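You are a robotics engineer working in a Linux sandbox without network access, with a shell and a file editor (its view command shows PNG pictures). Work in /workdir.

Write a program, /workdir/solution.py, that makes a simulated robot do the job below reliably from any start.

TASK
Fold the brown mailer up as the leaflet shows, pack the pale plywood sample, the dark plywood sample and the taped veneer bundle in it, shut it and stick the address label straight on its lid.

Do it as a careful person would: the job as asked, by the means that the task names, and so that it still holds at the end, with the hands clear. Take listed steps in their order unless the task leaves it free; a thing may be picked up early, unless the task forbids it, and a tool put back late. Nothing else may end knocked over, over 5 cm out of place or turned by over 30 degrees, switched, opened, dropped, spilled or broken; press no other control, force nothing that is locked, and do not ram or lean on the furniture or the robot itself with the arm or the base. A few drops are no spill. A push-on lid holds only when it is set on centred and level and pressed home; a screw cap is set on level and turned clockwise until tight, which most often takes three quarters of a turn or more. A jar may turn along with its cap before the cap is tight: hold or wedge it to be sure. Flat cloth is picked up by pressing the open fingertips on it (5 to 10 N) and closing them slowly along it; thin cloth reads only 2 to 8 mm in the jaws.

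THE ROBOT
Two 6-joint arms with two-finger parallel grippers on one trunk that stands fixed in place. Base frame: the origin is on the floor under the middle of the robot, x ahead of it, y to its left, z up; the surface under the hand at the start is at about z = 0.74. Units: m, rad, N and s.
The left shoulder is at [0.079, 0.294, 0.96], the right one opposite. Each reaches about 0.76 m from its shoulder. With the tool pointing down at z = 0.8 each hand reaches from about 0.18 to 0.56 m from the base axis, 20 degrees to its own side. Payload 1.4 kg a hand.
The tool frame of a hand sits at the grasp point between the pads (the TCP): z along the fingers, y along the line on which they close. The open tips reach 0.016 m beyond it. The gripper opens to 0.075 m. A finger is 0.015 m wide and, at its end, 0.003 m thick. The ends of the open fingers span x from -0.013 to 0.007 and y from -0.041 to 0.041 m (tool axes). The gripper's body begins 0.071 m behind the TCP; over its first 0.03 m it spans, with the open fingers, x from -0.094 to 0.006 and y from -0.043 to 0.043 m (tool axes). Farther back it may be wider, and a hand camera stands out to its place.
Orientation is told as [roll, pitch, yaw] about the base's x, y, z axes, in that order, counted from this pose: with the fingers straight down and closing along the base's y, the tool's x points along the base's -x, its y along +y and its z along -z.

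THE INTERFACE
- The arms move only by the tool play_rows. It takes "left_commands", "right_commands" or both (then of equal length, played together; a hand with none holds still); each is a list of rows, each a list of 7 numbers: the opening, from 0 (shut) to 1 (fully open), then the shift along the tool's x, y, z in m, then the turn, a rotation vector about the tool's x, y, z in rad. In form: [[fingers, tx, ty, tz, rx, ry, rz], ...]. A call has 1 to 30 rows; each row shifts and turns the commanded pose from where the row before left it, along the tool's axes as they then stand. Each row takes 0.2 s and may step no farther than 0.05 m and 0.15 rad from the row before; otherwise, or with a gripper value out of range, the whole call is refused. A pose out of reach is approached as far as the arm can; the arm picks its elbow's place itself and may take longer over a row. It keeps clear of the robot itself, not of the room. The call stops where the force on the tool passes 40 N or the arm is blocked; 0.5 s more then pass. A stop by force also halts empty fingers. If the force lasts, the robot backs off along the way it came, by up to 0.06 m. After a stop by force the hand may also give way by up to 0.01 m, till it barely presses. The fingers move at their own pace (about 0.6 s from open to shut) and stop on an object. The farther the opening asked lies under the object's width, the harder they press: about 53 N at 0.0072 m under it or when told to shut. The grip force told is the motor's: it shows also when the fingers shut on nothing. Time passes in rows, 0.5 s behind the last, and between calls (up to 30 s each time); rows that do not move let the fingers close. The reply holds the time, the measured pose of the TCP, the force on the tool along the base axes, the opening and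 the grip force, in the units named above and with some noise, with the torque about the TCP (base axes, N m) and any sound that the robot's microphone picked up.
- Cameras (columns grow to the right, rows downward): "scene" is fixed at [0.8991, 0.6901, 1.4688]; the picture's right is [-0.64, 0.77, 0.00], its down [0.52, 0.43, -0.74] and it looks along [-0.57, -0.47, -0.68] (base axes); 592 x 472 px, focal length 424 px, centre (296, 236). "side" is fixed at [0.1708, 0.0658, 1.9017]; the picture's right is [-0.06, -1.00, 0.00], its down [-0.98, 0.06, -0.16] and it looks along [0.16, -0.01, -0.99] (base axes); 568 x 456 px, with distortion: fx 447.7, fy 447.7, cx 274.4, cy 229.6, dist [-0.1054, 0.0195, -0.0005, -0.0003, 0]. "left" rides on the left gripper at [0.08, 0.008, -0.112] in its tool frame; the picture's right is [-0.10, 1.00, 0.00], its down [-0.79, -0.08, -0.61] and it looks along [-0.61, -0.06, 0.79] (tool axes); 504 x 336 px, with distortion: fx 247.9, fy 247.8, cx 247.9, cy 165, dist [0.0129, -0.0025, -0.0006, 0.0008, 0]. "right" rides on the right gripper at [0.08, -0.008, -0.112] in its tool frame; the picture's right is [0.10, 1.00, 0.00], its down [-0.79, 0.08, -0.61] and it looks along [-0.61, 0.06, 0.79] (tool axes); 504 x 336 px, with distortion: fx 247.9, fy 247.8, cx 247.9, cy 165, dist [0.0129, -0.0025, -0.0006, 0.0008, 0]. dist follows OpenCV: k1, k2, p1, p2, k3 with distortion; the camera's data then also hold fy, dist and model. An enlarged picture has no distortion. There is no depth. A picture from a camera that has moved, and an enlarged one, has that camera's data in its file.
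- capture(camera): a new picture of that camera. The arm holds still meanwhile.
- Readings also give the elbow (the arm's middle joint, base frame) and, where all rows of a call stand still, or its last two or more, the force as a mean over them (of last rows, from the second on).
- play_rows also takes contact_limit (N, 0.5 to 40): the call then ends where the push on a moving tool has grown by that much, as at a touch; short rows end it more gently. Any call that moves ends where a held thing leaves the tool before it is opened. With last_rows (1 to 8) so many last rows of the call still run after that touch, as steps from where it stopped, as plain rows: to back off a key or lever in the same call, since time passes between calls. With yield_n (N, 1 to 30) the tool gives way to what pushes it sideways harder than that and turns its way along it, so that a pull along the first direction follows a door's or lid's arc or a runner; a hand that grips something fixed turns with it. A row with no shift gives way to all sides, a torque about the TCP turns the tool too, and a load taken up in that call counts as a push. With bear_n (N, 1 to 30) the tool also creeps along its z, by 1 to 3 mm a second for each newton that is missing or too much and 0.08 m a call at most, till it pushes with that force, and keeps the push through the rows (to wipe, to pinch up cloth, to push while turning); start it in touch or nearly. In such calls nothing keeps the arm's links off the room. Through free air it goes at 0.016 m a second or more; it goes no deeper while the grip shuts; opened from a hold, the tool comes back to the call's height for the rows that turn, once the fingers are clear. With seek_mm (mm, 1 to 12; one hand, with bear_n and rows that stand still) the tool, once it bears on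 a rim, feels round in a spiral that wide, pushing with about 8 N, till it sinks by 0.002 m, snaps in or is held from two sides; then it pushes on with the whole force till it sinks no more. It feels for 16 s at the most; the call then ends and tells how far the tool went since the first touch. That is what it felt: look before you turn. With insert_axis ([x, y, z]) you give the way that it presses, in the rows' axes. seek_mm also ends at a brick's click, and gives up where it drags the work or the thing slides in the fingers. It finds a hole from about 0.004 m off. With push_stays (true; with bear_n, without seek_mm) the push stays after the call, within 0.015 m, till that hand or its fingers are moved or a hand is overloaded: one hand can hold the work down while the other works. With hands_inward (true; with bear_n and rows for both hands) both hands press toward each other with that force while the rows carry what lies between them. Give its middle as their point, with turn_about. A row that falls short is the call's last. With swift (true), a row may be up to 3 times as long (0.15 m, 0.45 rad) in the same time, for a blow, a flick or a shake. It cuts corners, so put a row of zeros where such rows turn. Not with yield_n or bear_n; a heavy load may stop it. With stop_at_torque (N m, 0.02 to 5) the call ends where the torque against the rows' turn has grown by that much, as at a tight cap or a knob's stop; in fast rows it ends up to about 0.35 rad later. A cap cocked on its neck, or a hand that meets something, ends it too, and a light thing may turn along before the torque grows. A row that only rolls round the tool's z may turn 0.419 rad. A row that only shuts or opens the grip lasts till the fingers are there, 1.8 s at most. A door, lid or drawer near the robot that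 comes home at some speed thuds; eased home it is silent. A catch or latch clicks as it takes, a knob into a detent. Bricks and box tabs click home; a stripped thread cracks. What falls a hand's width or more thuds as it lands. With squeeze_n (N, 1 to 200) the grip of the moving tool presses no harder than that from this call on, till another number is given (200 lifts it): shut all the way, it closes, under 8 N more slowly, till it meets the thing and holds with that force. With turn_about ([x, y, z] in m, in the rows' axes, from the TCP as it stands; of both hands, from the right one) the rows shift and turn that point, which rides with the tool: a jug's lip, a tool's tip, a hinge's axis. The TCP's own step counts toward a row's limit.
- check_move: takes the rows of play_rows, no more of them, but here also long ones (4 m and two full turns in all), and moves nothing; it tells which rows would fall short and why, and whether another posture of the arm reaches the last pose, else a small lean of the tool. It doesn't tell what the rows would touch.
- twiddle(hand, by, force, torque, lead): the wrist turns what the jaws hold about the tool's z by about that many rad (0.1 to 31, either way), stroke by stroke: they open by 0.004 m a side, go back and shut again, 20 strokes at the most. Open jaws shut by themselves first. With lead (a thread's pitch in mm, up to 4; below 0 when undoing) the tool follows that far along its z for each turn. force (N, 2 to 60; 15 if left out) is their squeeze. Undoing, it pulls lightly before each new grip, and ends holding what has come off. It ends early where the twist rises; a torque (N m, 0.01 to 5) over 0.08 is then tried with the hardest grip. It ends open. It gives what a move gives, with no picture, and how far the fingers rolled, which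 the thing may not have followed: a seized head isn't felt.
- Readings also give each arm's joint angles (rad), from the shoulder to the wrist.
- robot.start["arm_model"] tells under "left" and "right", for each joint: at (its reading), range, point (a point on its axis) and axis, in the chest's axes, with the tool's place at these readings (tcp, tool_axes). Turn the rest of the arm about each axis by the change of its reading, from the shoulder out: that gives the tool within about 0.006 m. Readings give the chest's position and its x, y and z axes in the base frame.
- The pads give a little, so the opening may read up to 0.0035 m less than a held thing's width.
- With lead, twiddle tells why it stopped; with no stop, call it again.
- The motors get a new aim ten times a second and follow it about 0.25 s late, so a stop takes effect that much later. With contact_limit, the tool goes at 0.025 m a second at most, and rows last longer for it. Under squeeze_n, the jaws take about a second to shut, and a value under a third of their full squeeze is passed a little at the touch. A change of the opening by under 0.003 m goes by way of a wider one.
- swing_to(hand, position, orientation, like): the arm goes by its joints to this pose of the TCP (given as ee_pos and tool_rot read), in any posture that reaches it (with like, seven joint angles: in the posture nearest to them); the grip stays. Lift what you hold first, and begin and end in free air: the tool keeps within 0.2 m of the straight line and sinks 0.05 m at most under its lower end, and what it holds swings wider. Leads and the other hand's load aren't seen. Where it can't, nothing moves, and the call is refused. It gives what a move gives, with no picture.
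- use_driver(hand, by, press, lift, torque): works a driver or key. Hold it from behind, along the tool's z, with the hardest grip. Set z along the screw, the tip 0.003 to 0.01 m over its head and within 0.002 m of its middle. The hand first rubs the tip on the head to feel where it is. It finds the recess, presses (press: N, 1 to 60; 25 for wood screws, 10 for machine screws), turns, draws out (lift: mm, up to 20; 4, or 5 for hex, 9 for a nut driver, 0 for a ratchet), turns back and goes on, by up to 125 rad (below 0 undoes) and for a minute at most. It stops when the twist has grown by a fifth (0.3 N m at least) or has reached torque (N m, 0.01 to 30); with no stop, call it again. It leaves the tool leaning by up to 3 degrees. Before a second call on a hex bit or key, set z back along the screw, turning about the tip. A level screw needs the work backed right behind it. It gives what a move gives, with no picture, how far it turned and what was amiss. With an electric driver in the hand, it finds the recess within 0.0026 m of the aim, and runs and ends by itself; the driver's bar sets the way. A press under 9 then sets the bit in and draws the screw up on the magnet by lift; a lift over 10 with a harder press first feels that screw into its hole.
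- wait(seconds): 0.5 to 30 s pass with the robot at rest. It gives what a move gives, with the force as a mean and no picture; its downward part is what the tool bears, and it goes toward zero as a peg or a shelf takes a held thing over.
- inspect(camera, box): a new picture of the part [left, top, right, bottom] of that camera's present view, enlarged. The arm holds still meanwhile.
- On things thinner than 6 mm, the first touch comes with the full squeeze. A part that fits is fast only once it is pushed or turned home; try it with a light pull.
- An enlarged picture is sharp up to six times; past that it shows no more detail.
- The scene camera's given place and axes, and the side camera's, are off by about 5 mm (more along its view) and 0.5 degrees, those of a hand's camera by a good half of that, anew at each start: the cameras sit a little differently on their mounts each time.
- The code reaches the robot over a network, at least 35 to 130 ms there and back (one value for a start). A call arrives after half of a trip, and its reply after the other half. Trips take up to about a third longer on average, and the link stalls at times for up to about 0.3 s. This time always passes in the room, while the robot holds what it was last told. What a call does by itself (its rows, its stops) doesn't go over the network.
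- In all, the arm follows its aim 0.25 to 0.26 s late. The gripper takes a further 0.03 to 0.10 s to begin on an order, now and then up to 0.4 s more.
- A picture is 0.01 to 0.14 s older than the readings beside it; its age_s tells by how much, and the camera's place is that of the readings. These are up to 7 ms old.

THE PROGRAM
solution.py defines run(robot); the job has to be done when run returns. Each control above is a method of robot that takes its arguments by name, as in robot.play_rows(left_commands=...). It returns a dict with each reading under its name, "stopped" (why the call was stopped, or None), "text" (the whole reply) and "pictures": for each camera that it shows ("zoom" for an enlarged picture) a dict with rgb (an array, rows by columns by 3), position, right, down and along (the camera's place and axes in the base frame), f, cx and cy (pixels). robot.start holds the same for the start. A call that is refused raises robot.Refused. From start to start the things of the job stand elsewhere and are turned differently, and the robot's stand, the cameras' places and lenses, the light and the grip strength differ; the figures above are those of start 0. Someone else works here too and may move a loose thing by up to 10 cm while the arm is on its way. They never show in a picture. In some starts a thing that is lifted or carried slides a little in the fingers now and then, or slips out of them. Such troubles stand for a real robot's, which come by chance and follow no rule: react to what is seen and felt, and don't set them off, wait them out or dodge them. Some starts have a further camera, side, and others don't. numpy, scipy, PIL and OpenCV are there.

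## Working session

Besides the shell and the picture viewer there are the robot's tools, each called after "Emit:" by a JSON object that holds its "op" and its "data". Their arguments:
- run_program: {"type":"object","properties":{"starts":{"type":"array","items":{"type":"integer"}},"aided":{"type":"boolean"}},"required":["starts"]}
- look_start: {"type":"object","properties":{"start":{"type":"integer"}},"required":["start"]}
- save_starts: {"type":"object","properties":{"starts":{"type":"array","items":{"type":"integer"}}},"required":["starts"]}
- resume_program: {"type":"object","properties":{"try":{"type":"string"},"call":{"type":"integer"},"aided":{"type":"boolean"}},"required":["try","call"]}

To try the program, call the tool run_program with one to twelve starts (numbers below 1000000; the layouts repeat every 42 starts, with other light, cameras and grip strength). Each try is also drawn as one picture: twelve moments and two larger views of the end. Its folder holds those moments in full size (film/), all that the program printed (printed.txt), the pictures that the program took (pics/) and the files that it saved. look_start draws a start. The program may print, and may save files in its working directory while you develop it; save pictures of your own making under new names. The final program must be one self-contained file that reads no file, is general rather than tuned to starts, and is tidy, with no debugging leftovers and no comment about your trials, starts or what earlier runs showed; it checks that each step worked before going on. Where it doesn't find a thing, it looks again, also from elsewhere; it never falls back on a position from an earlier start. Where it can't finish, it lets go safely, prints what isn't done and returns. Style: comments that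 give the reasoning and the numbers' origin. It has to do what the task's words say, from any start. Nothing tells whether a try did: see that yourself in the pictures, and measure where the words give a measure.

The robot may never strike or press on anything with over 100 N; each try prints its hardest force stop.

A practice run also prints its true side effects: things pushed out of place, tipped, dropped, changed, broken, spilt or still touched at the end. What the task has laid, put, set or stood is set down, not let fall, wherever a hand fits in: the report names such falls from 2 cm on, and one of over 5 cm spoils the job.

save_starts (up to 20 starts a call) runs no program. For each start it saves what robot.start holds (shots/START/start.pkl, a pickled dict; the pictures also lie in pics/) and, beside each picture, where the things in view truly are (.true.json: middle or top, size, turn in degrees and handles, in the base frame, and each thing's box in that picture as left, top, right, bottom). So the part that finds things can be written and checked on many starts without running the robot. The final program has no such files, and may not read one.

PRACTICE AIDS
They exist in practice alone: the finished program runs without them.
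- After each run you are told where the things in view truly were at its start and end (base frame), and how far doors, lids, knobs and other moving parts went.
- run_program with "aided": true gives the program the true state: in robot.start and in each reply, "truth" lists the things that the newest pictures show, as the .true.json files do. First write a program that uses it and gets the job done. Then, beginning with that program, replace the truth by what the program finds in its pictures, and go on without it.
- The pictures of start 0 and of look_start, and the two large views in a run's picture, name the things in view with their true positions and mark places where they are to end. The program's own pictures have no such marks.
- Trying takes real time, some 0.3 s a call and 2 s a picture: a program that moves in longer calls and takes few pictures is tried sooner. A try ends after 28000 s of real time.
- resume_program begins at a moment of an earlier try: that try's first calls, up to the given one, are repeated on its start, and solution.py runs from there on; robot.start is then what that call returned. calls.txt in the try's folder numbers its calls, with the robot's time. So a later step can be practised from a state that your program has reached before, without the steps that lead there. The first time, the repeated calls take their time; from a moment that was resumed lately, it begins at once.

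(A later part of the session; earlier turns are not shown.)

Emit:
{"op": "run_program", "data": {"starts": [33,75,117,159,37,79,125], "aided": true}}

```text
start 33: the program crashed; ended at 104 s after 71 calls; force stops 1, the hardest at 40 N; side effects: sample box is still touched; sample box front is still touched; picture: runs/048_start33/film.png
truly, at the start (base frame, m): brown mailer middle [0.448, -0.004, 0.741], turned -111.0 degrees; pale plywood sample middle [0.435, 0.232, 0.749], turned 64.0 degrees; brown mailer inside top [0.452, -0.005, 0.743], turned -111.0 degrees; dark plywood sample middle [0.637, 0.325, 0.749], turned -10.0 degrees; taped veneer bundle middle [0.499, -0.497, 0.749], turned 51.0 degrees; address label middle [0.698, -0.405, 0.815], turned -107.0 degrees; brown mailer front wall middle [0.361, 0.029, 0.741], turned to 0.0 degrees (shut 90.0, open 0.0); brown mailer left front ear middle [0.407, 0.148, 0.741], turned to -0.0 degrees (shut 90.0, open 0.0); brown mailer left outer wall middle [0.495, 0.123, 0.741], turned to 0.0 degrees (shut 90.0, open 0.0); brown mailer right front ear middle [0.317, -0.09, 0.741], turned to -0.0 degrees (shut 90.0, open 0.0); brown mailer left wall top middle [0.508, 0.155, 0.741], turned to 0.0 degrees (shut 90.0, open 0.0); brown mailer left inner wall middle [0.52, 0.188, 0.741], turned to 0.0 degrees (shut 90.0, open 0.0); brown mailer right outer wall middle [0.4, -0.13, 0.741], turned to 0.0 degrees (shut 90.0, open 0.0); brown mailer back wall middle [0.535, -0.036, 0.741], turned to -0.0 degrees (shut 90.0, open 0.0); brown mailer left back ear middle [0.578, 0.083, 0.741], turned to 0.0 degrees (shut 90.0, open 0.0); brown mailer right wall top middle [0.388, -0.163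, 0.741], turned to 0.0 degrees (shut 90.0, open 0.0)
truly, at the end (base frame, m): brown mailer middle [0.442, -0.001, 0.743], turned -112.0 degrees; pale plywood sample middle [0.435, 0.232, 0.749], turned 64.0 degrees; brown mailer inside top [0.446, -0.002, 0.745], turned -112.0 degrees; dark plywood sample middle [0.637, 0.325, 0.749], turned -10.0 degrees; taped veneer bundle middle [0.499, -0.497, 0.749], turned 51.0 degrees; address label middle [0.698, -0.405, 0.815], turned -107.0 degrees; brown mailer front wall middle [0.385, 0.022, 0.776], turned to 88.9 degrees (shut 90.0, open 0.0); brown mailer back wall middle [0.529, -0.035, 0.741], turned to 1.7 degrees (shut 90.0, open 0.0); brown mailer right back ear middle [0.481, -0.153, 0.742], turned to 0.1 degrees (shut 90.0, open 0.0); brown mailer right front ear middle [0.338, -0.097, 0.775], turned to 0.0 degrees (shut 90.0, open 0.0); brown mailer right outer wall middle [0.393, -0.126, 0.744], turned to 0.6 degrees (shut 90.0, open 0.0); brown mailer right wall top middle [0.38, -0.159, 0.744], turned to -0.0 degrees (shut 90.0, open 0.0); brown mailer lid middle [0.614, -0.069, 0.742], turned to 0.0 degrees (shut 90.0, open 0.0); brown mailer right lid wing middle [0.572, -0.176, 0.742], turned to 0.0 degrees (shut 90.0, open 0.0); brown mailer right inner wall middle [0.367, -0.19, 0.744], turned to -0.0 degrees (shut 90.0, open 0.0); brown mailer left front ear middle [0.432, 0.14, 0.775], turned to 0.0 degrees (shut 90.0, open 0.0)
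truly, parts that move: brown mailer front wall turns from 90 (shut) to 0 (open) degrees: 0 at the start, 0 to 88.9 on the way, 88.9 at the end; brown mailer left front ear turns from 90 (shut) to 0 (open) degrees: -0 at the start, -0 to -0 on the way, 0 at the end; brown mailer left outer wall turns from 90 (shut) to 0 (open) degrees: 0 at the start, 0 to 0.2 on the way, 0.1 at the end; brown mailer right front ear turns from 90 (shut) to 0 (open) degrees: -0 at the start, -0 to -0 on the way, 0 at the end; brown mailer left wall top turns from 90 (shut) to 0 (open) degrees: 0 at the start, 0 to 0 on the way, -0 at the end; brown mailer left inner wall turns from 90 (shut) to 0 (open) degrees: 0 at the start, 0 to 0 on the way, -0 at the end; brown mailer right outer wall turns from 90 (shut) to 0 (open) degrees: 0 at the start, 0 to 0.6 on the way, 0.6 at the end; brown mailer back wall turns from 90 (shut) to 0 (open) degrees: -0 at the start, -0.4 to 2.7 on the way, 1.7 at the end
Traceback (most recent call last):
  File "solution.py", line 743, in run
    if VAR==0: return law(b)
                      ~~~^^^
  File "solution.py", line 737, in law
    b.box(); push(b,front_pushes(b,goal),near_hinge,dwell=dwell); b.zoom('scene',(0,-90,30),300); r=b.ang['fw']; b.last=b.r.wait(seconds=15); b.truth(); log('LAW',goal,dwell,r,b.ang['fw'])
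             ~~~~^^^^^^^^^^^^^^^^^^^^^^^^^^^^^^^^^^^^^^^^^^^^^^^
  File "solution.py", line 558, in push
    b.zoom('scene',p.H.c,400); b.show('top')
                               ~~~~~~^^^^^^^
  File "solution.py", line 185, in show
    o=f"{tag} {s.last['t']}"; f=lambda v:' '.join(f'{x:.0f}' for x in v)
               ~~~~~~^^^^^
KeyError: 't'

start 75: the program ran to its end; ended at 125 s after 76 calls; force stops 0; side effects: sample box is still touched; picture: runs/048_start75/film.png
truly, at the start (base frame, m): brown mailer middle [0.448, -0.004, 0.741], turned -111.0 degrees; pale plywood sample middle [0.435, 0.232, 0.749], turned 64.0 degrees; brown mailer inside top [0.452, -0.005, 0.743], turned -111.0 degrees; dark plywood sample middle [0.637, 0.325, 0.749], turned -10.0 degrees; taped veneer bundle middle [0.499, -0.497, 0.749], turned 51.0 degrees; address label middle [0.698, -0.405, 0.815], turned -107.0 degrees; brown mailer left front ear middle [0.407, 0.148, 0.741], turned to -0.0 degrees (shut 90.0, open 0.0); brown mailer front wall middle [0.361, 0.029, 0.741], turned to 0.0 degrees (shut 90.0, open 0.0); brown mailer left outer wall middle [0.495, 0.123, 0.741], turned to 0.0 degrees (shut 90.0, open 0.0); brown mailer left wall top middle [0.508, 0.155, 0.741], turned to 0.0 degrees (shut 90.0, open 0.0); brown mailer left inner wall middle [0.52, 0.188, 0.741], turned to 0.0 degrees (shut 90.0, open 0.0); brown mailer right front ear middle [0.317, -0.09, 0.741], turned to -0.0 degrees (shut 90.0, open 0.0); brown mailer left back ear middle [0.578, 0.083, 0.741], turned to 0.0 degrees (shut 90.0, open 0.0); brown mailer right outer wall middle [0.4, -0.13, 0.741], turned to 0.0 degrees (shut 90.0, open 0.0); brown mailer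 back wall middle [0.535, -0.036, 0.741], turned to -0.0 degrees (shut 90.0, open 0.0); brown mailer right wall top middle [0.388, -0.163, 0.741], turned to 0.0 degrees (shut 90.0, open 0.0)
truly, at the end (base frame, m): brown mailer middle [0.412, 0.011, 0.741], turned -110.0 degrees; pale plywood sample middle [0.409, 0.436, 0.749], turned -180.0 degrees; brown mailer inside top [0.416, 0.01, 0.743], turned -110.0 degrees; dark plywood sample middle [0.637, 0.325, 0.749], turned -10.0 degrees; taped veneer bundle middle [0.499, -0.497, 0.749], turned 51.0 degrees; address label middle [0.698, -0.405, 0.815], turned -107.0 degrees; brown mailer right front ear middle [0.283, -0.078, 0.742], turned to 1.2 degrees (shut 90.0, open 0.0); brown mailer front wall middle [0.325, 0.042, 0.742], turned to 0.2 degrees (shut 90.0, open 0.0); brown mailer right outer wall middle [0.367, -0.116, 0.742], turned to 0.0 degrees (shut 90.0, open 0.0); brown mailer right lid wing middle [0.534, -0.155, 0.8], turned to -1.3 degrees (shut 90.0, open 0.0); brown mailer right back ear middle [0.452, -0.139, 0.755], turned to -1.1 degrees (shut 90.0, open 0.0); brown mailer right wall top middle [0.355, -0.149, 0.742], turned to 0.4 degrees (shut 90.0, open 0.0); brown mailer right inner wall middle [0.343, -0.181, 0.742], turned to 0.1 degrees (shut 90.0, open 0.0); brown mailer back wall middle [0.496, -0.019, 0.757], turned to 28.5 degrees (shut 90.0, open 0.0); brown mailer left front ear middle [0.368, 0.162, 0.742], turned to 0.0 degrees (shut 90.0, open 0.0); brown mailer left outer wall middle [0.457, 0.138, 0.742], turned to 0.0 degrees (shut 90.0, open 0.0)
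truly, parts that move: brown mailer left front ear turns from 90 (shut) to 0 (open) degrees: -0 at the start, -0 to -0 on the way, 0 at the end; brown mailer front wall turns from 90 (shut) to 0 (open) degrees: 0 at the start, 0 to 0.2 on the way, 0.2 at the end; brown mailer left outer wall turns from 90 (shut) to 0 (open) degrees: 0 at the start, 0 to 0 on the way, 0 at the end; brown mailer left wall top turns from 90 (shut) to 0 (open) degrees: 0 at the start, 0 to 0 on the way, -0 at the end; brown mailer left inner wall turns from 90 (shut) to 0 (open) degrees: 0 at the start, 0 to 0 on the way, 0 at the end; brown mailer right front ear turns from 90 (shut) to 0 (open) degrees: -0 at the start, -0 to 1.4 on the way, 1.2 at the end; brown mailer left back ear turns from 90 (shut) to 0 (open) degrees: 0 at the start, 0 to 0 on the way, 0 at the end; brown mailer right outer wall turns from 90 (shut) to 0 (open) degrees: 0 at the start, 0 to 1.6 on the way, 0 at the end

start 117: the program ran to its end; ended at 173 s after 126 calls; force stops 0; side effects: none; picture: runs/048_start117/film.png
truly, at the start (base frame, m): brown mailer middle [0.448, -0.004, 0.741], turned -111.0 degrees; pale plywood sample middle [0.435, 0.232, 0.749], turned 64.0 degrees; brown mailer inside top [0.452, -0.005, 0.743], turned -111.0 degrees; dark plywood sample middle [0.637, 0.325, 0.749], turned -10.0 degrees; taped veneer bundle middle [0.499, -0.497, 0.749], turned 51.0 degrees; address label middle [0.698, -0.405, 0.815], turned -107.0 degrees; brown mailer right inner wall middle [0.376, -0.195, 0.741], turned to 0.0 degrees (shut 90.0, open 0.0); brown mailer front wall middle [0.361, 0.029, 0.741], turned to 0.0 degrees (shut 90.0, open 0.0); brown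 mailer right wall top middle [0.388, -0.163, 0.741], turned to 0.0 degrees (shut 90.0, open 0.0); brown mailer left front ear middle [0.407, 0.148, 0.741], turned to -0.0 degrees (shut 90.0, open 0.0); brown mailer right outer wall middle [0.4, -0.13, 0.741], turned to 0.0 degrees (shut 90.0, open 0.0); brown mailer right front ear middle [0.317, -0.09, 0.741], turned to -0.0 degrees (shut 90.0, open 0.0); brown mailer left outer wall middle [0.495, 0.123, 0.741], turned to 0.0 degrees (shut 90.0, open 0.0); brown mailer right back ear middle [0.489, -0.155, 0.741], turned to 0.0 degrees (shut 90.0, open 0.0); brown mailer left wall top middle [0.508, 0.155, 0.741], turned to 0.0 degrees (shut 90.0, open 0.0); brown mailer left inner wall middle [0.52, 0.188, 0.741], turned to 0.0 degrees (shut 90.0, open 0.0)
truly, at the end (base frame, m): brown mailer middle [0.428, -0.001, 0.742], turned -108.0 degrees; pale plywood sample middle [0.408, 0.435, 0.749], turned -180.0 degrees; brown mailer inside top [0.432, -0.003, 0.743], turned -108.0 degrees; dark plywood sample middle [0.637, 0.325, 0.749], turned -10.0 degrees; taped veneer bundle middle [0.499, -0.497, 0.749], turned 51.0 degrees; address label middle [0.698, -0.405, 0.815], turned -107.0 degrees; brown mailer right inner wall middle [0.366, -0.196, 0.742], turned to -0.0 degrees (shut 90.0, open 0.0); brown mailer right wall top middle [0.376, -0.163, 0.742], turned to 0.6 degrees (shut 90.0, open 0.0); brown mailer left front ear middle [0.38, 0.148, 0.742], turned to 0.0 degrees (shut 90.0, open 0.0); brown mailer left inner wall middle [0.491, 0.193, 0.742], turned to 0.2 degrees (shut 90.0, open 0.0); brown mailer right outer wall middle [0.387, -0.13, 0.742], turned to 0.0 degrees (shut 90.0, open 0.0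); brown mailer left wall top middle [0.481, 0.16, 0.742], turned to 0.1 degrees (shut 90.0, open 0.0); brown mailer right back ear middle [0.477, -0.151, 0.742], turned to 0.7 degrees (shut 90.0, open 0.0); brown mailer left outer wall middle [0.47, 0.127, 0.742], turned to -0.0 degrees (shut 90.0, open 0.0); brown mailer right front ear middle [0.302, -0.094, 0.742], turned to 0.8 degrees (shut 90.0, open 0.0); brown mailer right lid wing middle [0.569, -0.168, 0.742], turned to 0.8 degrees (shut 90.0, open 0.0)
truly, parts that move: brown mailer right inner wall turns from 90 (shut) to 0 (open) degrees: 0 at the start, 0 to 0 on the way, -0 at the end; brown mailer front wall turns from 90 (shut) to 0 (open) degrees: 0 at the start, 0 to 0.3 on the way, 0.3 at the end; brown mailer right wall top turns from 90 (shut) to 0 (open) degrees: 0 at the start, 0 to 0.6 on the way, 0.6 at the end; brown mailer left front ear turns from 90 (shut) to 0 (open) degrees: -0 at the start, -0 to -0 on the way, 0 at the end; brown mailer right outer wall turns from 90 (shut) to 0 (open) degrees: 0 at the start, 0 to 0.1 on the way, 0 at the end; brown mailer right front ear turns from 90 (shut) to 0 (open) degrees: -0 at the start, -0 to 1.1 on the way, 0.8 at the end; brown mailer left outer wall turns from 90 (shut) to 0 (open) degrees: 0 at the start, 0 to 0 on the way, -0 at the end; brown mailer right back ear turns from 90 (shut) to 0 (open) degrees: 0 at the start, -0.1 to 9.1 on the way, 0.7 at the end

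start 159: the program ran to its end; ended at 177 s after 127 calls; force stops 0; side effects: none; picture: runs/048_start159/film.png
truly, at the start (base frame, m): brown mailer middle [0.448, -0.004, 0.741], turned -111.0 degrees; pale plywood sample middle [0.435, 0.232, 0.749], turned 64.0 degrees; brown mailer inside top [0.452, -0.005, 0.743], turned -111.0 degrees; dark plywood sample middle [0.637, 0.325, 0.749], turned -10.0 degrees; taped veneer bundle middle [0.499, -0.497, 0.749], turned 51.0 degrees; address label middle [0.698, -0.405, 0.815], turned -107.0 degrees; brown mailer left front ear middle [0.407, 0.148, 0.741], turned to -0.0 degrees (shut 90.0, open 0.0); brown mailer left inner wall middle [0.52, 0.188, 0.741], turned to 0.0 degrees (shut 90.0, open 0.0); brown mailer left wall top middle [0.508, 0.155, 0.741], turned to 0.0 degrees (shut 90.0, open 0.0); brown mailer right inner wall middle [0.376, -0.195, 0.741], turned to 0.0 degrees (shut 90.0, open 0.0); brown mailer left outer wall middle [0.495, 0.123, 0.741], turned to 0.0 degrees (shut 90.0, open 0.0)
truly, at the end (base frame, m): brown mailer middle [0.417, 0.001, 0.742], turned -106.0 degrees; pale plywood sample middle [0.405, 0.434, 0.749], turned -179.0 degrees; brown mailer inside top [0.421, 0.0, 0.743], turned -106.0 degrees; dark plywood sample middle [0.637, 0.325, 0.749], turned -10.0 degrees; taped veneer bundle middle [0.499, -0.497, 0.749], turned 51.0 degrees; address label middle [0.698, -0.405, 0.815], turned -107.0 degrees; brown mailer right inner wall middle [0.363, -0.196, 0.742], turned to 0.0 degrees (shut 90.0, open 0.0); brown mailer right wall top middle [0.372, -0.162, 0.742], turned to 0.5 degrees (shut 90.0, open 0.0); brown mailer left inner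 wall middle [0.472, 0.198, 0.742], turned to 0.0 degrees (shut 90.0, open 0.0); brown mailer left front ear middle [0.363, 0.148, 0.742], turned to 0.0 degrees (shut 90.0, open 0.0); brown mailer left wall top middle [0.463, 0.165, 0.742], turned to 0.0 degrees (shut 90.0, open 0.0); brown mailer right outer wall middle [0.381, -0.129, 0.742], turned to 0.0 degrees (shut 90.0, open 0.0); brown mailer right back ear middle [0.472, -0.146, 0.742], turned to -0.0 degrees (shut 90.0, open 0.0); brown mailer left outer wall middle [0.453, 0.131, 0.742], turned to -0.0 degrees (shut 90.0, open 0.0); brown mailer right front ear middle [0.295, -0.097, 0.742], turned to 0.3 degrees (shut 90.0, open 0.0); brown mailer right lid wing middle [0.565, -0.16, 0.745], turned to 0.2 degrees (shut 90.0, open 0.0)
truly, parts that move: brown mailer left front ear turns from 90 (shut) to 0 (open) degrees: -0 at the start, -0 to -0 on the way, 0 at the end; brown mailer left inner wall turns from 90 (shut) to 0 (open) degrees: 0 at the start, 0 to 0 on the way, 0 at the end; brown mailer left wall top turns from 90 (shut) to 0 (open) degrees: 0 at the start, 0 to 0 on the way, 0 at the end; brown mailer right inner wall turns from 90 (shut) to 0 (open) degrees: 0 at the start, 0 to 0 on the way, 0 at the end; brown mailer left outer wall turns from 90 (shut) to 0 (open) degrees: 0 at the start, 0 to 0.1 on the way, -0 at the end; brown mailer right wall top turns from 90 (shut) to 0 (open) degrees: 0 at the start, 0 to 0.5 on the way, 0.5 at the end; brown mailer right outer wall turns from 90 (shut) to 0 (open) degrees: 0 at the start, 0 to 0.1 on the way, 0 at the end; brown mailer right back ear turns from 90 (shut) to 0 (open) degrees: 0 at the start, -0.1 to 12.9 on the way, -0 at the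 end

start 37: the program ran to its end; ended at 237 s after 211 calls; force stops 0; side effects: none; picture: runs/048_start37/film.png
truly, at the start (base frame, m): brown mailer middle [0.433, 0.022, 0.741], turned -87.0 degrees; pale plywood sample middle [0.467, 0.347, 0.749], turned -161.0 degrees; brown mailer inside top [0.437, 0.022, 0.743], turned -87.0 degrees; dark plywood sample middle [0.479, 0.536, 0.749], turned 110.0 degrees; taped veneer bundle middle [0.36, -0.363, 0.749], turned -102.0 degrees; address label middle [0.64, -0.236, 0.815], turned -53.0 degrees; brown mailer right inner wall middle [0.444, -0.182, 0.741], turned to 0.0 degrees (shut 90.0, open 0.0); brown mailer right wall top middle [0.442, -0.148, 0.741], turned to 0.0 degrees (shut 90.0, open 0.0); brown mailer left inner wall middle [0.422, 0.226, 0.741], turned to 0.0 degrees (shut 90.0, open 0.0); brown mailer right front ear middle [0.348, -0.11, 0.741], turned to -0.0 degrees (shut 90.0, open 0.0); brown mailer right outer wall middle [0.44, -0.113, 0.741], turned to 0.0 degrees (shut 90.0, open 0.0); brown mailer left wall top middle [0.424, 0.192, 0.741], turned to 0.0 degrees (shut 90.0, open 0.0)
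truly, at the end (base frame, m): brown mailer middle [0.384, 0.002, 0.742], turned -83.0 degrees; pale plywood sample middle [0.467, 0.347, 0.749], turned -161.0 degrees; brown mailer inside top [0.388, 0.003, 0.743], turned -83.0 degrees; dark plywood sample middle [0.479, 0.536, 0.749], turned 110.0 degrees; taped veneer bundle middle [0.36, -0.363, 0.749], turned -102.0 degrees; address label middle [0.64, -0.236, 0.815], turned -53.0 degrees; brown mailer right back ear middle [0.49, -0.113, 0.742], turned to 0.0 degrees (shut 90.0, open 0.0); brown mailer right lid wing middle [0.582, -0.09, 0.742], turned to 0.3 degrees (shut 90.0, open 0.0); brown mailer right outer wall middle [0.4, -0.132, 0.742], turned to -0.0 degrees (shut 90.0, open 0.0); brown mailer right wall top middle [0.404, -0.166, 0.742], turned to 0.6 degrees (shut 90.0, open 0.0); brown mailer back wall middle [0.476, 0.013, 0.742], turned to 0.0 degrees (shut 90.0, open 0.0); brown mailer right inner wall middle [0.408, -0.2, 0.742], turned to -0.0 degrees (shut 90.0, open 0.0); brown mailer lid middle [0.567, 0.024, 0.742], turned to 0.0 degrees (shut 90.0, open 0.0); brown mailer right front ear middle [0.308, -0.135, 0.742], turned to 0.0 degrees (shut 90.0, open 0.0); label feeder middle [0.67, -0.213, 0.777], turned -53.0 degrees; brown mailer tuck flap middle [0.654, 0.034, 0.742], turned to -0.1 degrees (shut 90.0, open 0.0)
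truly, parts that move: brown mailer right inner wall turns from 90 (shut) to 0 (open) degrees: 0 at the start, 0 to 0 on the way, -0 at the end; brown mailer right wall top turns from 90 (shut) to 0 (open) degrees: 0 at the start, 0 to 0.7 on the way, 0.6 at the end; brown mailer left inner wall turns from 90 (shut) to 0 (open) degrees: 0 at the start, 0 to 0 on the way, 0 at the end; brown mailer right front ear turns from 90 (shut) to 0 (open) degrees: -0 at the start, -0 to -0 on the way, 0 at the end; brown mailer right outer wall turns from 90 (shut) to 0 (open) degrees: 0 at the start, 0 to 0.3 on the way, -0 at the end; brown mailer left wall top turns from 90 (shut) to 0 (open) degrees: 0 at the start, 0 to 0 on the way, 0 at the end; brown mailer left outer wall turns from 90 (shut) to 0 (open) degrees: 0 at the start, 0 to 0 on the way, 0 at the end; brown mailer left front ear turns from 90 (shut) to 0 (open) degrees: -0 at the start, -0 to -0 on the way, 0 at the end

start 79: the program ran to its end; ended at 260 s after 220 calls; force stops 0; side effects: none; picture: runs/048_start79/film.png
truly, at the start (base frame, m): brown mailer middle [0.433, 0.022, 0.741], turned -87.0 degrees; pale plywood sample middle [0.467, 0.347, 0.749], turned -161.0 degrees; brown mailer inside top [0.437, 0.022, 0.743], turned -87.0 degrees; dark plywood sample middle [0.479, 0.536, 0.749], turned 110.0 degrees; taped veneer bundle middle [0.36, -0.363, 0.749], turned -102.0 degrees; address label middle [0.64, -0.236, 0.815], turned -53.0 degrees; brown mailer left front ear middle [0.334, 0.144, 0.741], turned to -0.0 degrees (shut 90.0, open 0.0); brown mailer left outer wall middle [0.425, 0.157, 0.741], turned to 0.0 degrees (shut 90.0, open 0.0); brown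 mailer left wall top middle [0.424, 0.192, 0.741], turned to 0.0 degrees (shut 90.0, open 0.0); brown mailer front wall middle [0.34, 0.017, 0.741], turned to 0.0 degrees (shut 90.0, open 0.0); brown mailer left inner wall middle [0.422, 0.226, 0.741], turned to 0.0 degrees (shut 90.0, open 0.0); brown mailer right front ear middle [0.348, -0.11, 0.741], turned to -0.0 degrees (shut 90.0, open 0.0); brown mailer left back ear middle [0.517, 0.154, 0.741], turned to 0.0 degrees (shut 90.0, open 0.0); brown mailer right outer wall middle [0.44, -0.113, 0.741], turned to 0.0 degrees (shut 90.0, open 0.0); brown mailer right wall top middle [0.442, -0.148, 0.741], turned to 0.0 degrees (shut 90.0, open 0.0); brown mailer right inner wall middle [0.444, -0.182, 0.741], turned to 0.0 degrees (shut 90.0, open 0.0)
truly, at the end (base frame, m): brown mailer middle [0.38, 0.0, 0.742], turned -80.0 degrees; pale plywood sample middle [0.467, 0.347, 0.749], turned -161.0 degrees; brown mailer inside top [0.384, 0.0, 0.743], turned -80.0 degrees; dark plywood sample middle [0.479, 0.536, 0.749], turned 110.0 degrees; taped veneer bundle middle [0.36, -0.363, 0.749], turned -102.0 degrees; address label middle [0.64, -0.236, 0.815], turned -53.0 degrees; brown mailer right back ear middle [0.493, -0.11, 0.742], turned to -0.0 degrees (shut 90.0, open 0.0); brown mailer right lid wing middle [0.583, -0.082, 0.742], turned to 0.3 degrees (shut 90.0, open 0.0); brown mailer right outer wall middle [0.404, -0.133, 0.742], turned to -0.0 degrees (shut 90.0, open 0.0); brown mailer right wall top middle [0.41, -0.168, 0.742], turned to 0.7 degrees (shut 90.0, open 0.0); brown mailer back wall middle [0.472, 0.016, 0.742], turned to -0.0 degrees (shut 90.0, open 0.0); brown mailer right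 inner wall middle [0.416, -0.201, 0.742], turned to -0.0 degrees (shut 90.0, open 0.0); brown mailer lid middle [0.562, 0.032, 0.742], turned to 0.0 degrees (shut 90.0, open 0.0); brown mailer right front ear middle [0.312, -0.142, 0.742], turned to 0.5 degrees (shut 90.0, open 0.0); label feeder middle [0.67, -0.213, 0.777], turned -53.0 degrees; brown mailer tuck flap middle [0.649, 0.047, 0.742], turned to 0.0 degrees (shut 90.0, open 0.0)
truly, parts that move: brown mailer left front ear turns from 90 (shut) to 0 (open) degrees: -0 at the start, -0 to -0 on the way, 0 at the end; brown mailer left outer wall turns from 90 (shut) to 0 (open) degrees: 0 at the start, 0 to 0 on the way, 0 at the end; brown mailer left wall top turns from 90 (shut) to 0 (open) degrees: 0 at the start, 0 to 0 on the way, -0 at the end; brown mailer front wall turns from 90 (shut) to 0 (open) degrees: 0 at the start, 0 to 0.2 on the way, 0.2 at the end; brown mailer left inner wall turns from 90 (shut) to 0 (open) degrees: 0 at the start, 0 to 0 on the way, 0 at the end; brown mailer right front ear turns from 90 (shut) to 0 (open) degrees: -0 at the start, -0 to 0.6 on the way, 0.5 at the end; brown mailer left back ear turns from 90 (shut) to 0 (open) degrees: 0 at the start, 0 to 0 on the way, 0 at the end; brown mailer right outer wall turns from 90 (shut) to 0 (open) degrees: 0 at the start, 0 to 0.1 on the way, -0 at the end

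start 125: the program ran to its end; ended at 261 s after 225 calls; force stops 0; side effects: none; picture: runs/048_start125/film.png
truly, at the start (base frame, m): brown mailer middle [0.462, -0.021, 0.741], turned -88.0 degrees; pale plywood sample middle [0.571, 0.234, 0.749], turned 124.0 degrees; brown mailer inside top [0.466, -0.02, 0.743], turned -88.0 degrees; dark plywood sample middle [0.401, 0.331, 0.749], turned 1.0 degrees; taped veneer bundle middle [0.371, -0.337, 0.749], turned 48.0 degrees; address label middle [0.66, -0.33, 0.815], turned -74.0 degrees; brown mailer left front ear middle [0.367, 0.104, 0.741], turned to -0.0 degrees (shut 90.0, open 0.0); brown mailer right front ear middle [0.374, -0.15, 0.741], turned to -0.0 degrees (shut 90.0, open 0.0); brown mailer left outer wall middle [0.458, 0.114, 0.741], turned to 0.0 degrees (shut 90.0, open 0.0); brown mailer left wall top middle [0.457, 0.149, 0.741], turned to 0.0 degrees (shut 90.0, open 0.0); brown mailer front wall middle [0.369, -0.023, 0.741], turned to 0.0 degrees (shut 90.0, open 0.0); brown mailer left inner wall middle [0.456, 0.184, 0.741], turned to 0.0 degrees (shut 90.0, open 0.0); brown mailer right outer wall middle [0.466, -0.155, 0.741], turned to 0.0 degrees (shut 90.0, open 0.0); brown mailer right wall top middle [0.467, -0.19, 0.741], turned to 0.0 degrees (shut 90.0, open 0.0); brown mailer right inner wall middle [0.468, -0.225, 0.741], turned to 0.0 degrees (shut 90.0, open 0.0); brown mailer left back ear middle [0.55, 0.109, 0.741], turned to 0.0 degrees (shut 90.0, open 0.0)
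truly, at the end (base frame, m): brown mailer middle [0.362, 0.018, 0.764], turned -88.0 degrees; pale plywood sample middle [0.571, 0.234, 0.749], turned 124.0 degrees; brown mailer inside top [0.366, 0.018, 0.764], turned -88.0 degrees; dark plywood sample middle [0.401, 0.331, 0.749], turned 1.0 degrees; taped veneer bundle middle [0.371, -0.337, 0.749], turned 48.0 degrees; address label middle [0.66, -0.33, 0.815], turned -74.0 degrees; brown mailer right back ear middle [0.455, -0.106, 0.742], turned to -0.3 degrees (shut 90.0, open 0.0); brown mailer right outer wall middle [0.368, -0.117, 0.764], turned to -0.0 degrees (shut 90.0, open 0.0); brown mailer right wall top middle [0.369, -0.152, 0.764], turned to 0.8 degrees (shut 90.0, open 0.0); brown mailer right inner wall middle [0.371, -0.186, 0.765], turned to 0.6 degrees (shut 90.0, open 0.0); brown mailer right lid wing middle [0.548, -0.09, 0.742], turned to 0.1 degrees (shut 90.0, open 0.0); brown mailer back wall middle [0.451, 0.021, 0.742], turned to 21.0 degrees (shut 90.0, open 0.0); brown mailer right front ear middle [0.282, -0.113, 0.797], turned to 0.1 degrees (shut 90.0, open 0.0); brown mailer lid middle [0.542, 0.025, 0.742], turned to 0.1 degrees (shut 90.0, open 0.0); brown mailer front wall middle [0.276, 0.014, 0.798], turned to 0.2 degrees (shut 90.0, open 0.0); brown mailer tuck flap middle [0.63, 0.029, 0.742], turned to 0.1 degrees (shut 90.0, open 0.0)
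truly, parts that move: brown mailer left front ear turns from 90 (shut) to 0 (open) degrees: -0 at the start, -0 to -0 on the way, 0 at the end; brown mailer right front ear turns from 90 (shut) to 0 (open) degrees: -0 at the start, -0.1 to 0.1 on the way, 0.1 at the end; brown mailer left outer wall turns from 90 (shut) to 0 (open) degrees: 0 at the start, 0 to 0.1 on the way, 0.1 at the end; brown mailer left wall top turns from 90 (shut) to 0 (open) degrees: 0 at the start, 0 to 0 on the way, -0 at the end; brown mailer front wall turns from 90 (shut) to 0 (open) degrees: 0 at the start, 0 to 0.2 on the way, 0.2 at the end; brown mailer left inner wall turns from 90 (shut) to 0 (open) degrees: 0 at the start, 0 to 0 on the way, -0 at the end; brown mailer right outer wall turns from 90 (shut) to 0 (open) degrees: 0 at the start, -2.8 to 0.7 on the way, -0 at the end; brown mailer right wall top turns from 90 (shut) to 0 (open) degrees: 0 at the start, -0.2 to 0.8 on the way, 0.8 at the end
```

```bash
cd /workdir; ls; ls src tools; wc -l src/*.py
```

```text
pics
runs
shots
solution.py
src
start0
tools
view
src:
dev.py
geo.py
kin.py
lib.py
lib_v1.py
lib_v3.py
ops.py
ops_v1.py
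ops_v2.py
ops_v3.py
plan.py
vis.py
x0.py
x1.py
x2.py
x3.py
x4.py
x5.py
x6.py
x7.py
x8.py
xc.py

tools:
cal.py
cal2.py
cal3.py
cals.pkl
design.py
dry.py
fing.py
keep.py
last.sh
lay.py
layouts.pkl
mk.py
mock.py
o.py
off.py
parts.py
pl.py
plan.py
pnp.pkl
poses.npy
rec.py
summ.py
t1.py
vz.py
   115 src/dev.py
    28 src/geo.py
    26 src/kin.py
   197 src/lib.py
   126 src/lib_v1.py
   170 src/lib_v3.py
   199 src/ops.py
    30 src/ops_v1.py
   100 src/ops_v2.py
   108 src/ops_v3.py
   137 src/plan.py
   130 src/vis.py
    47 src/x0.py
    41 src/x1.py
    19 src/x2.py
    21 src/x3.py
    22 src/x4.py
    21 src/x5.py
    18 src/x6.py
    47 src/x7.py
    59 src/x8.py
    15 src/xc.py
  1676 total
```

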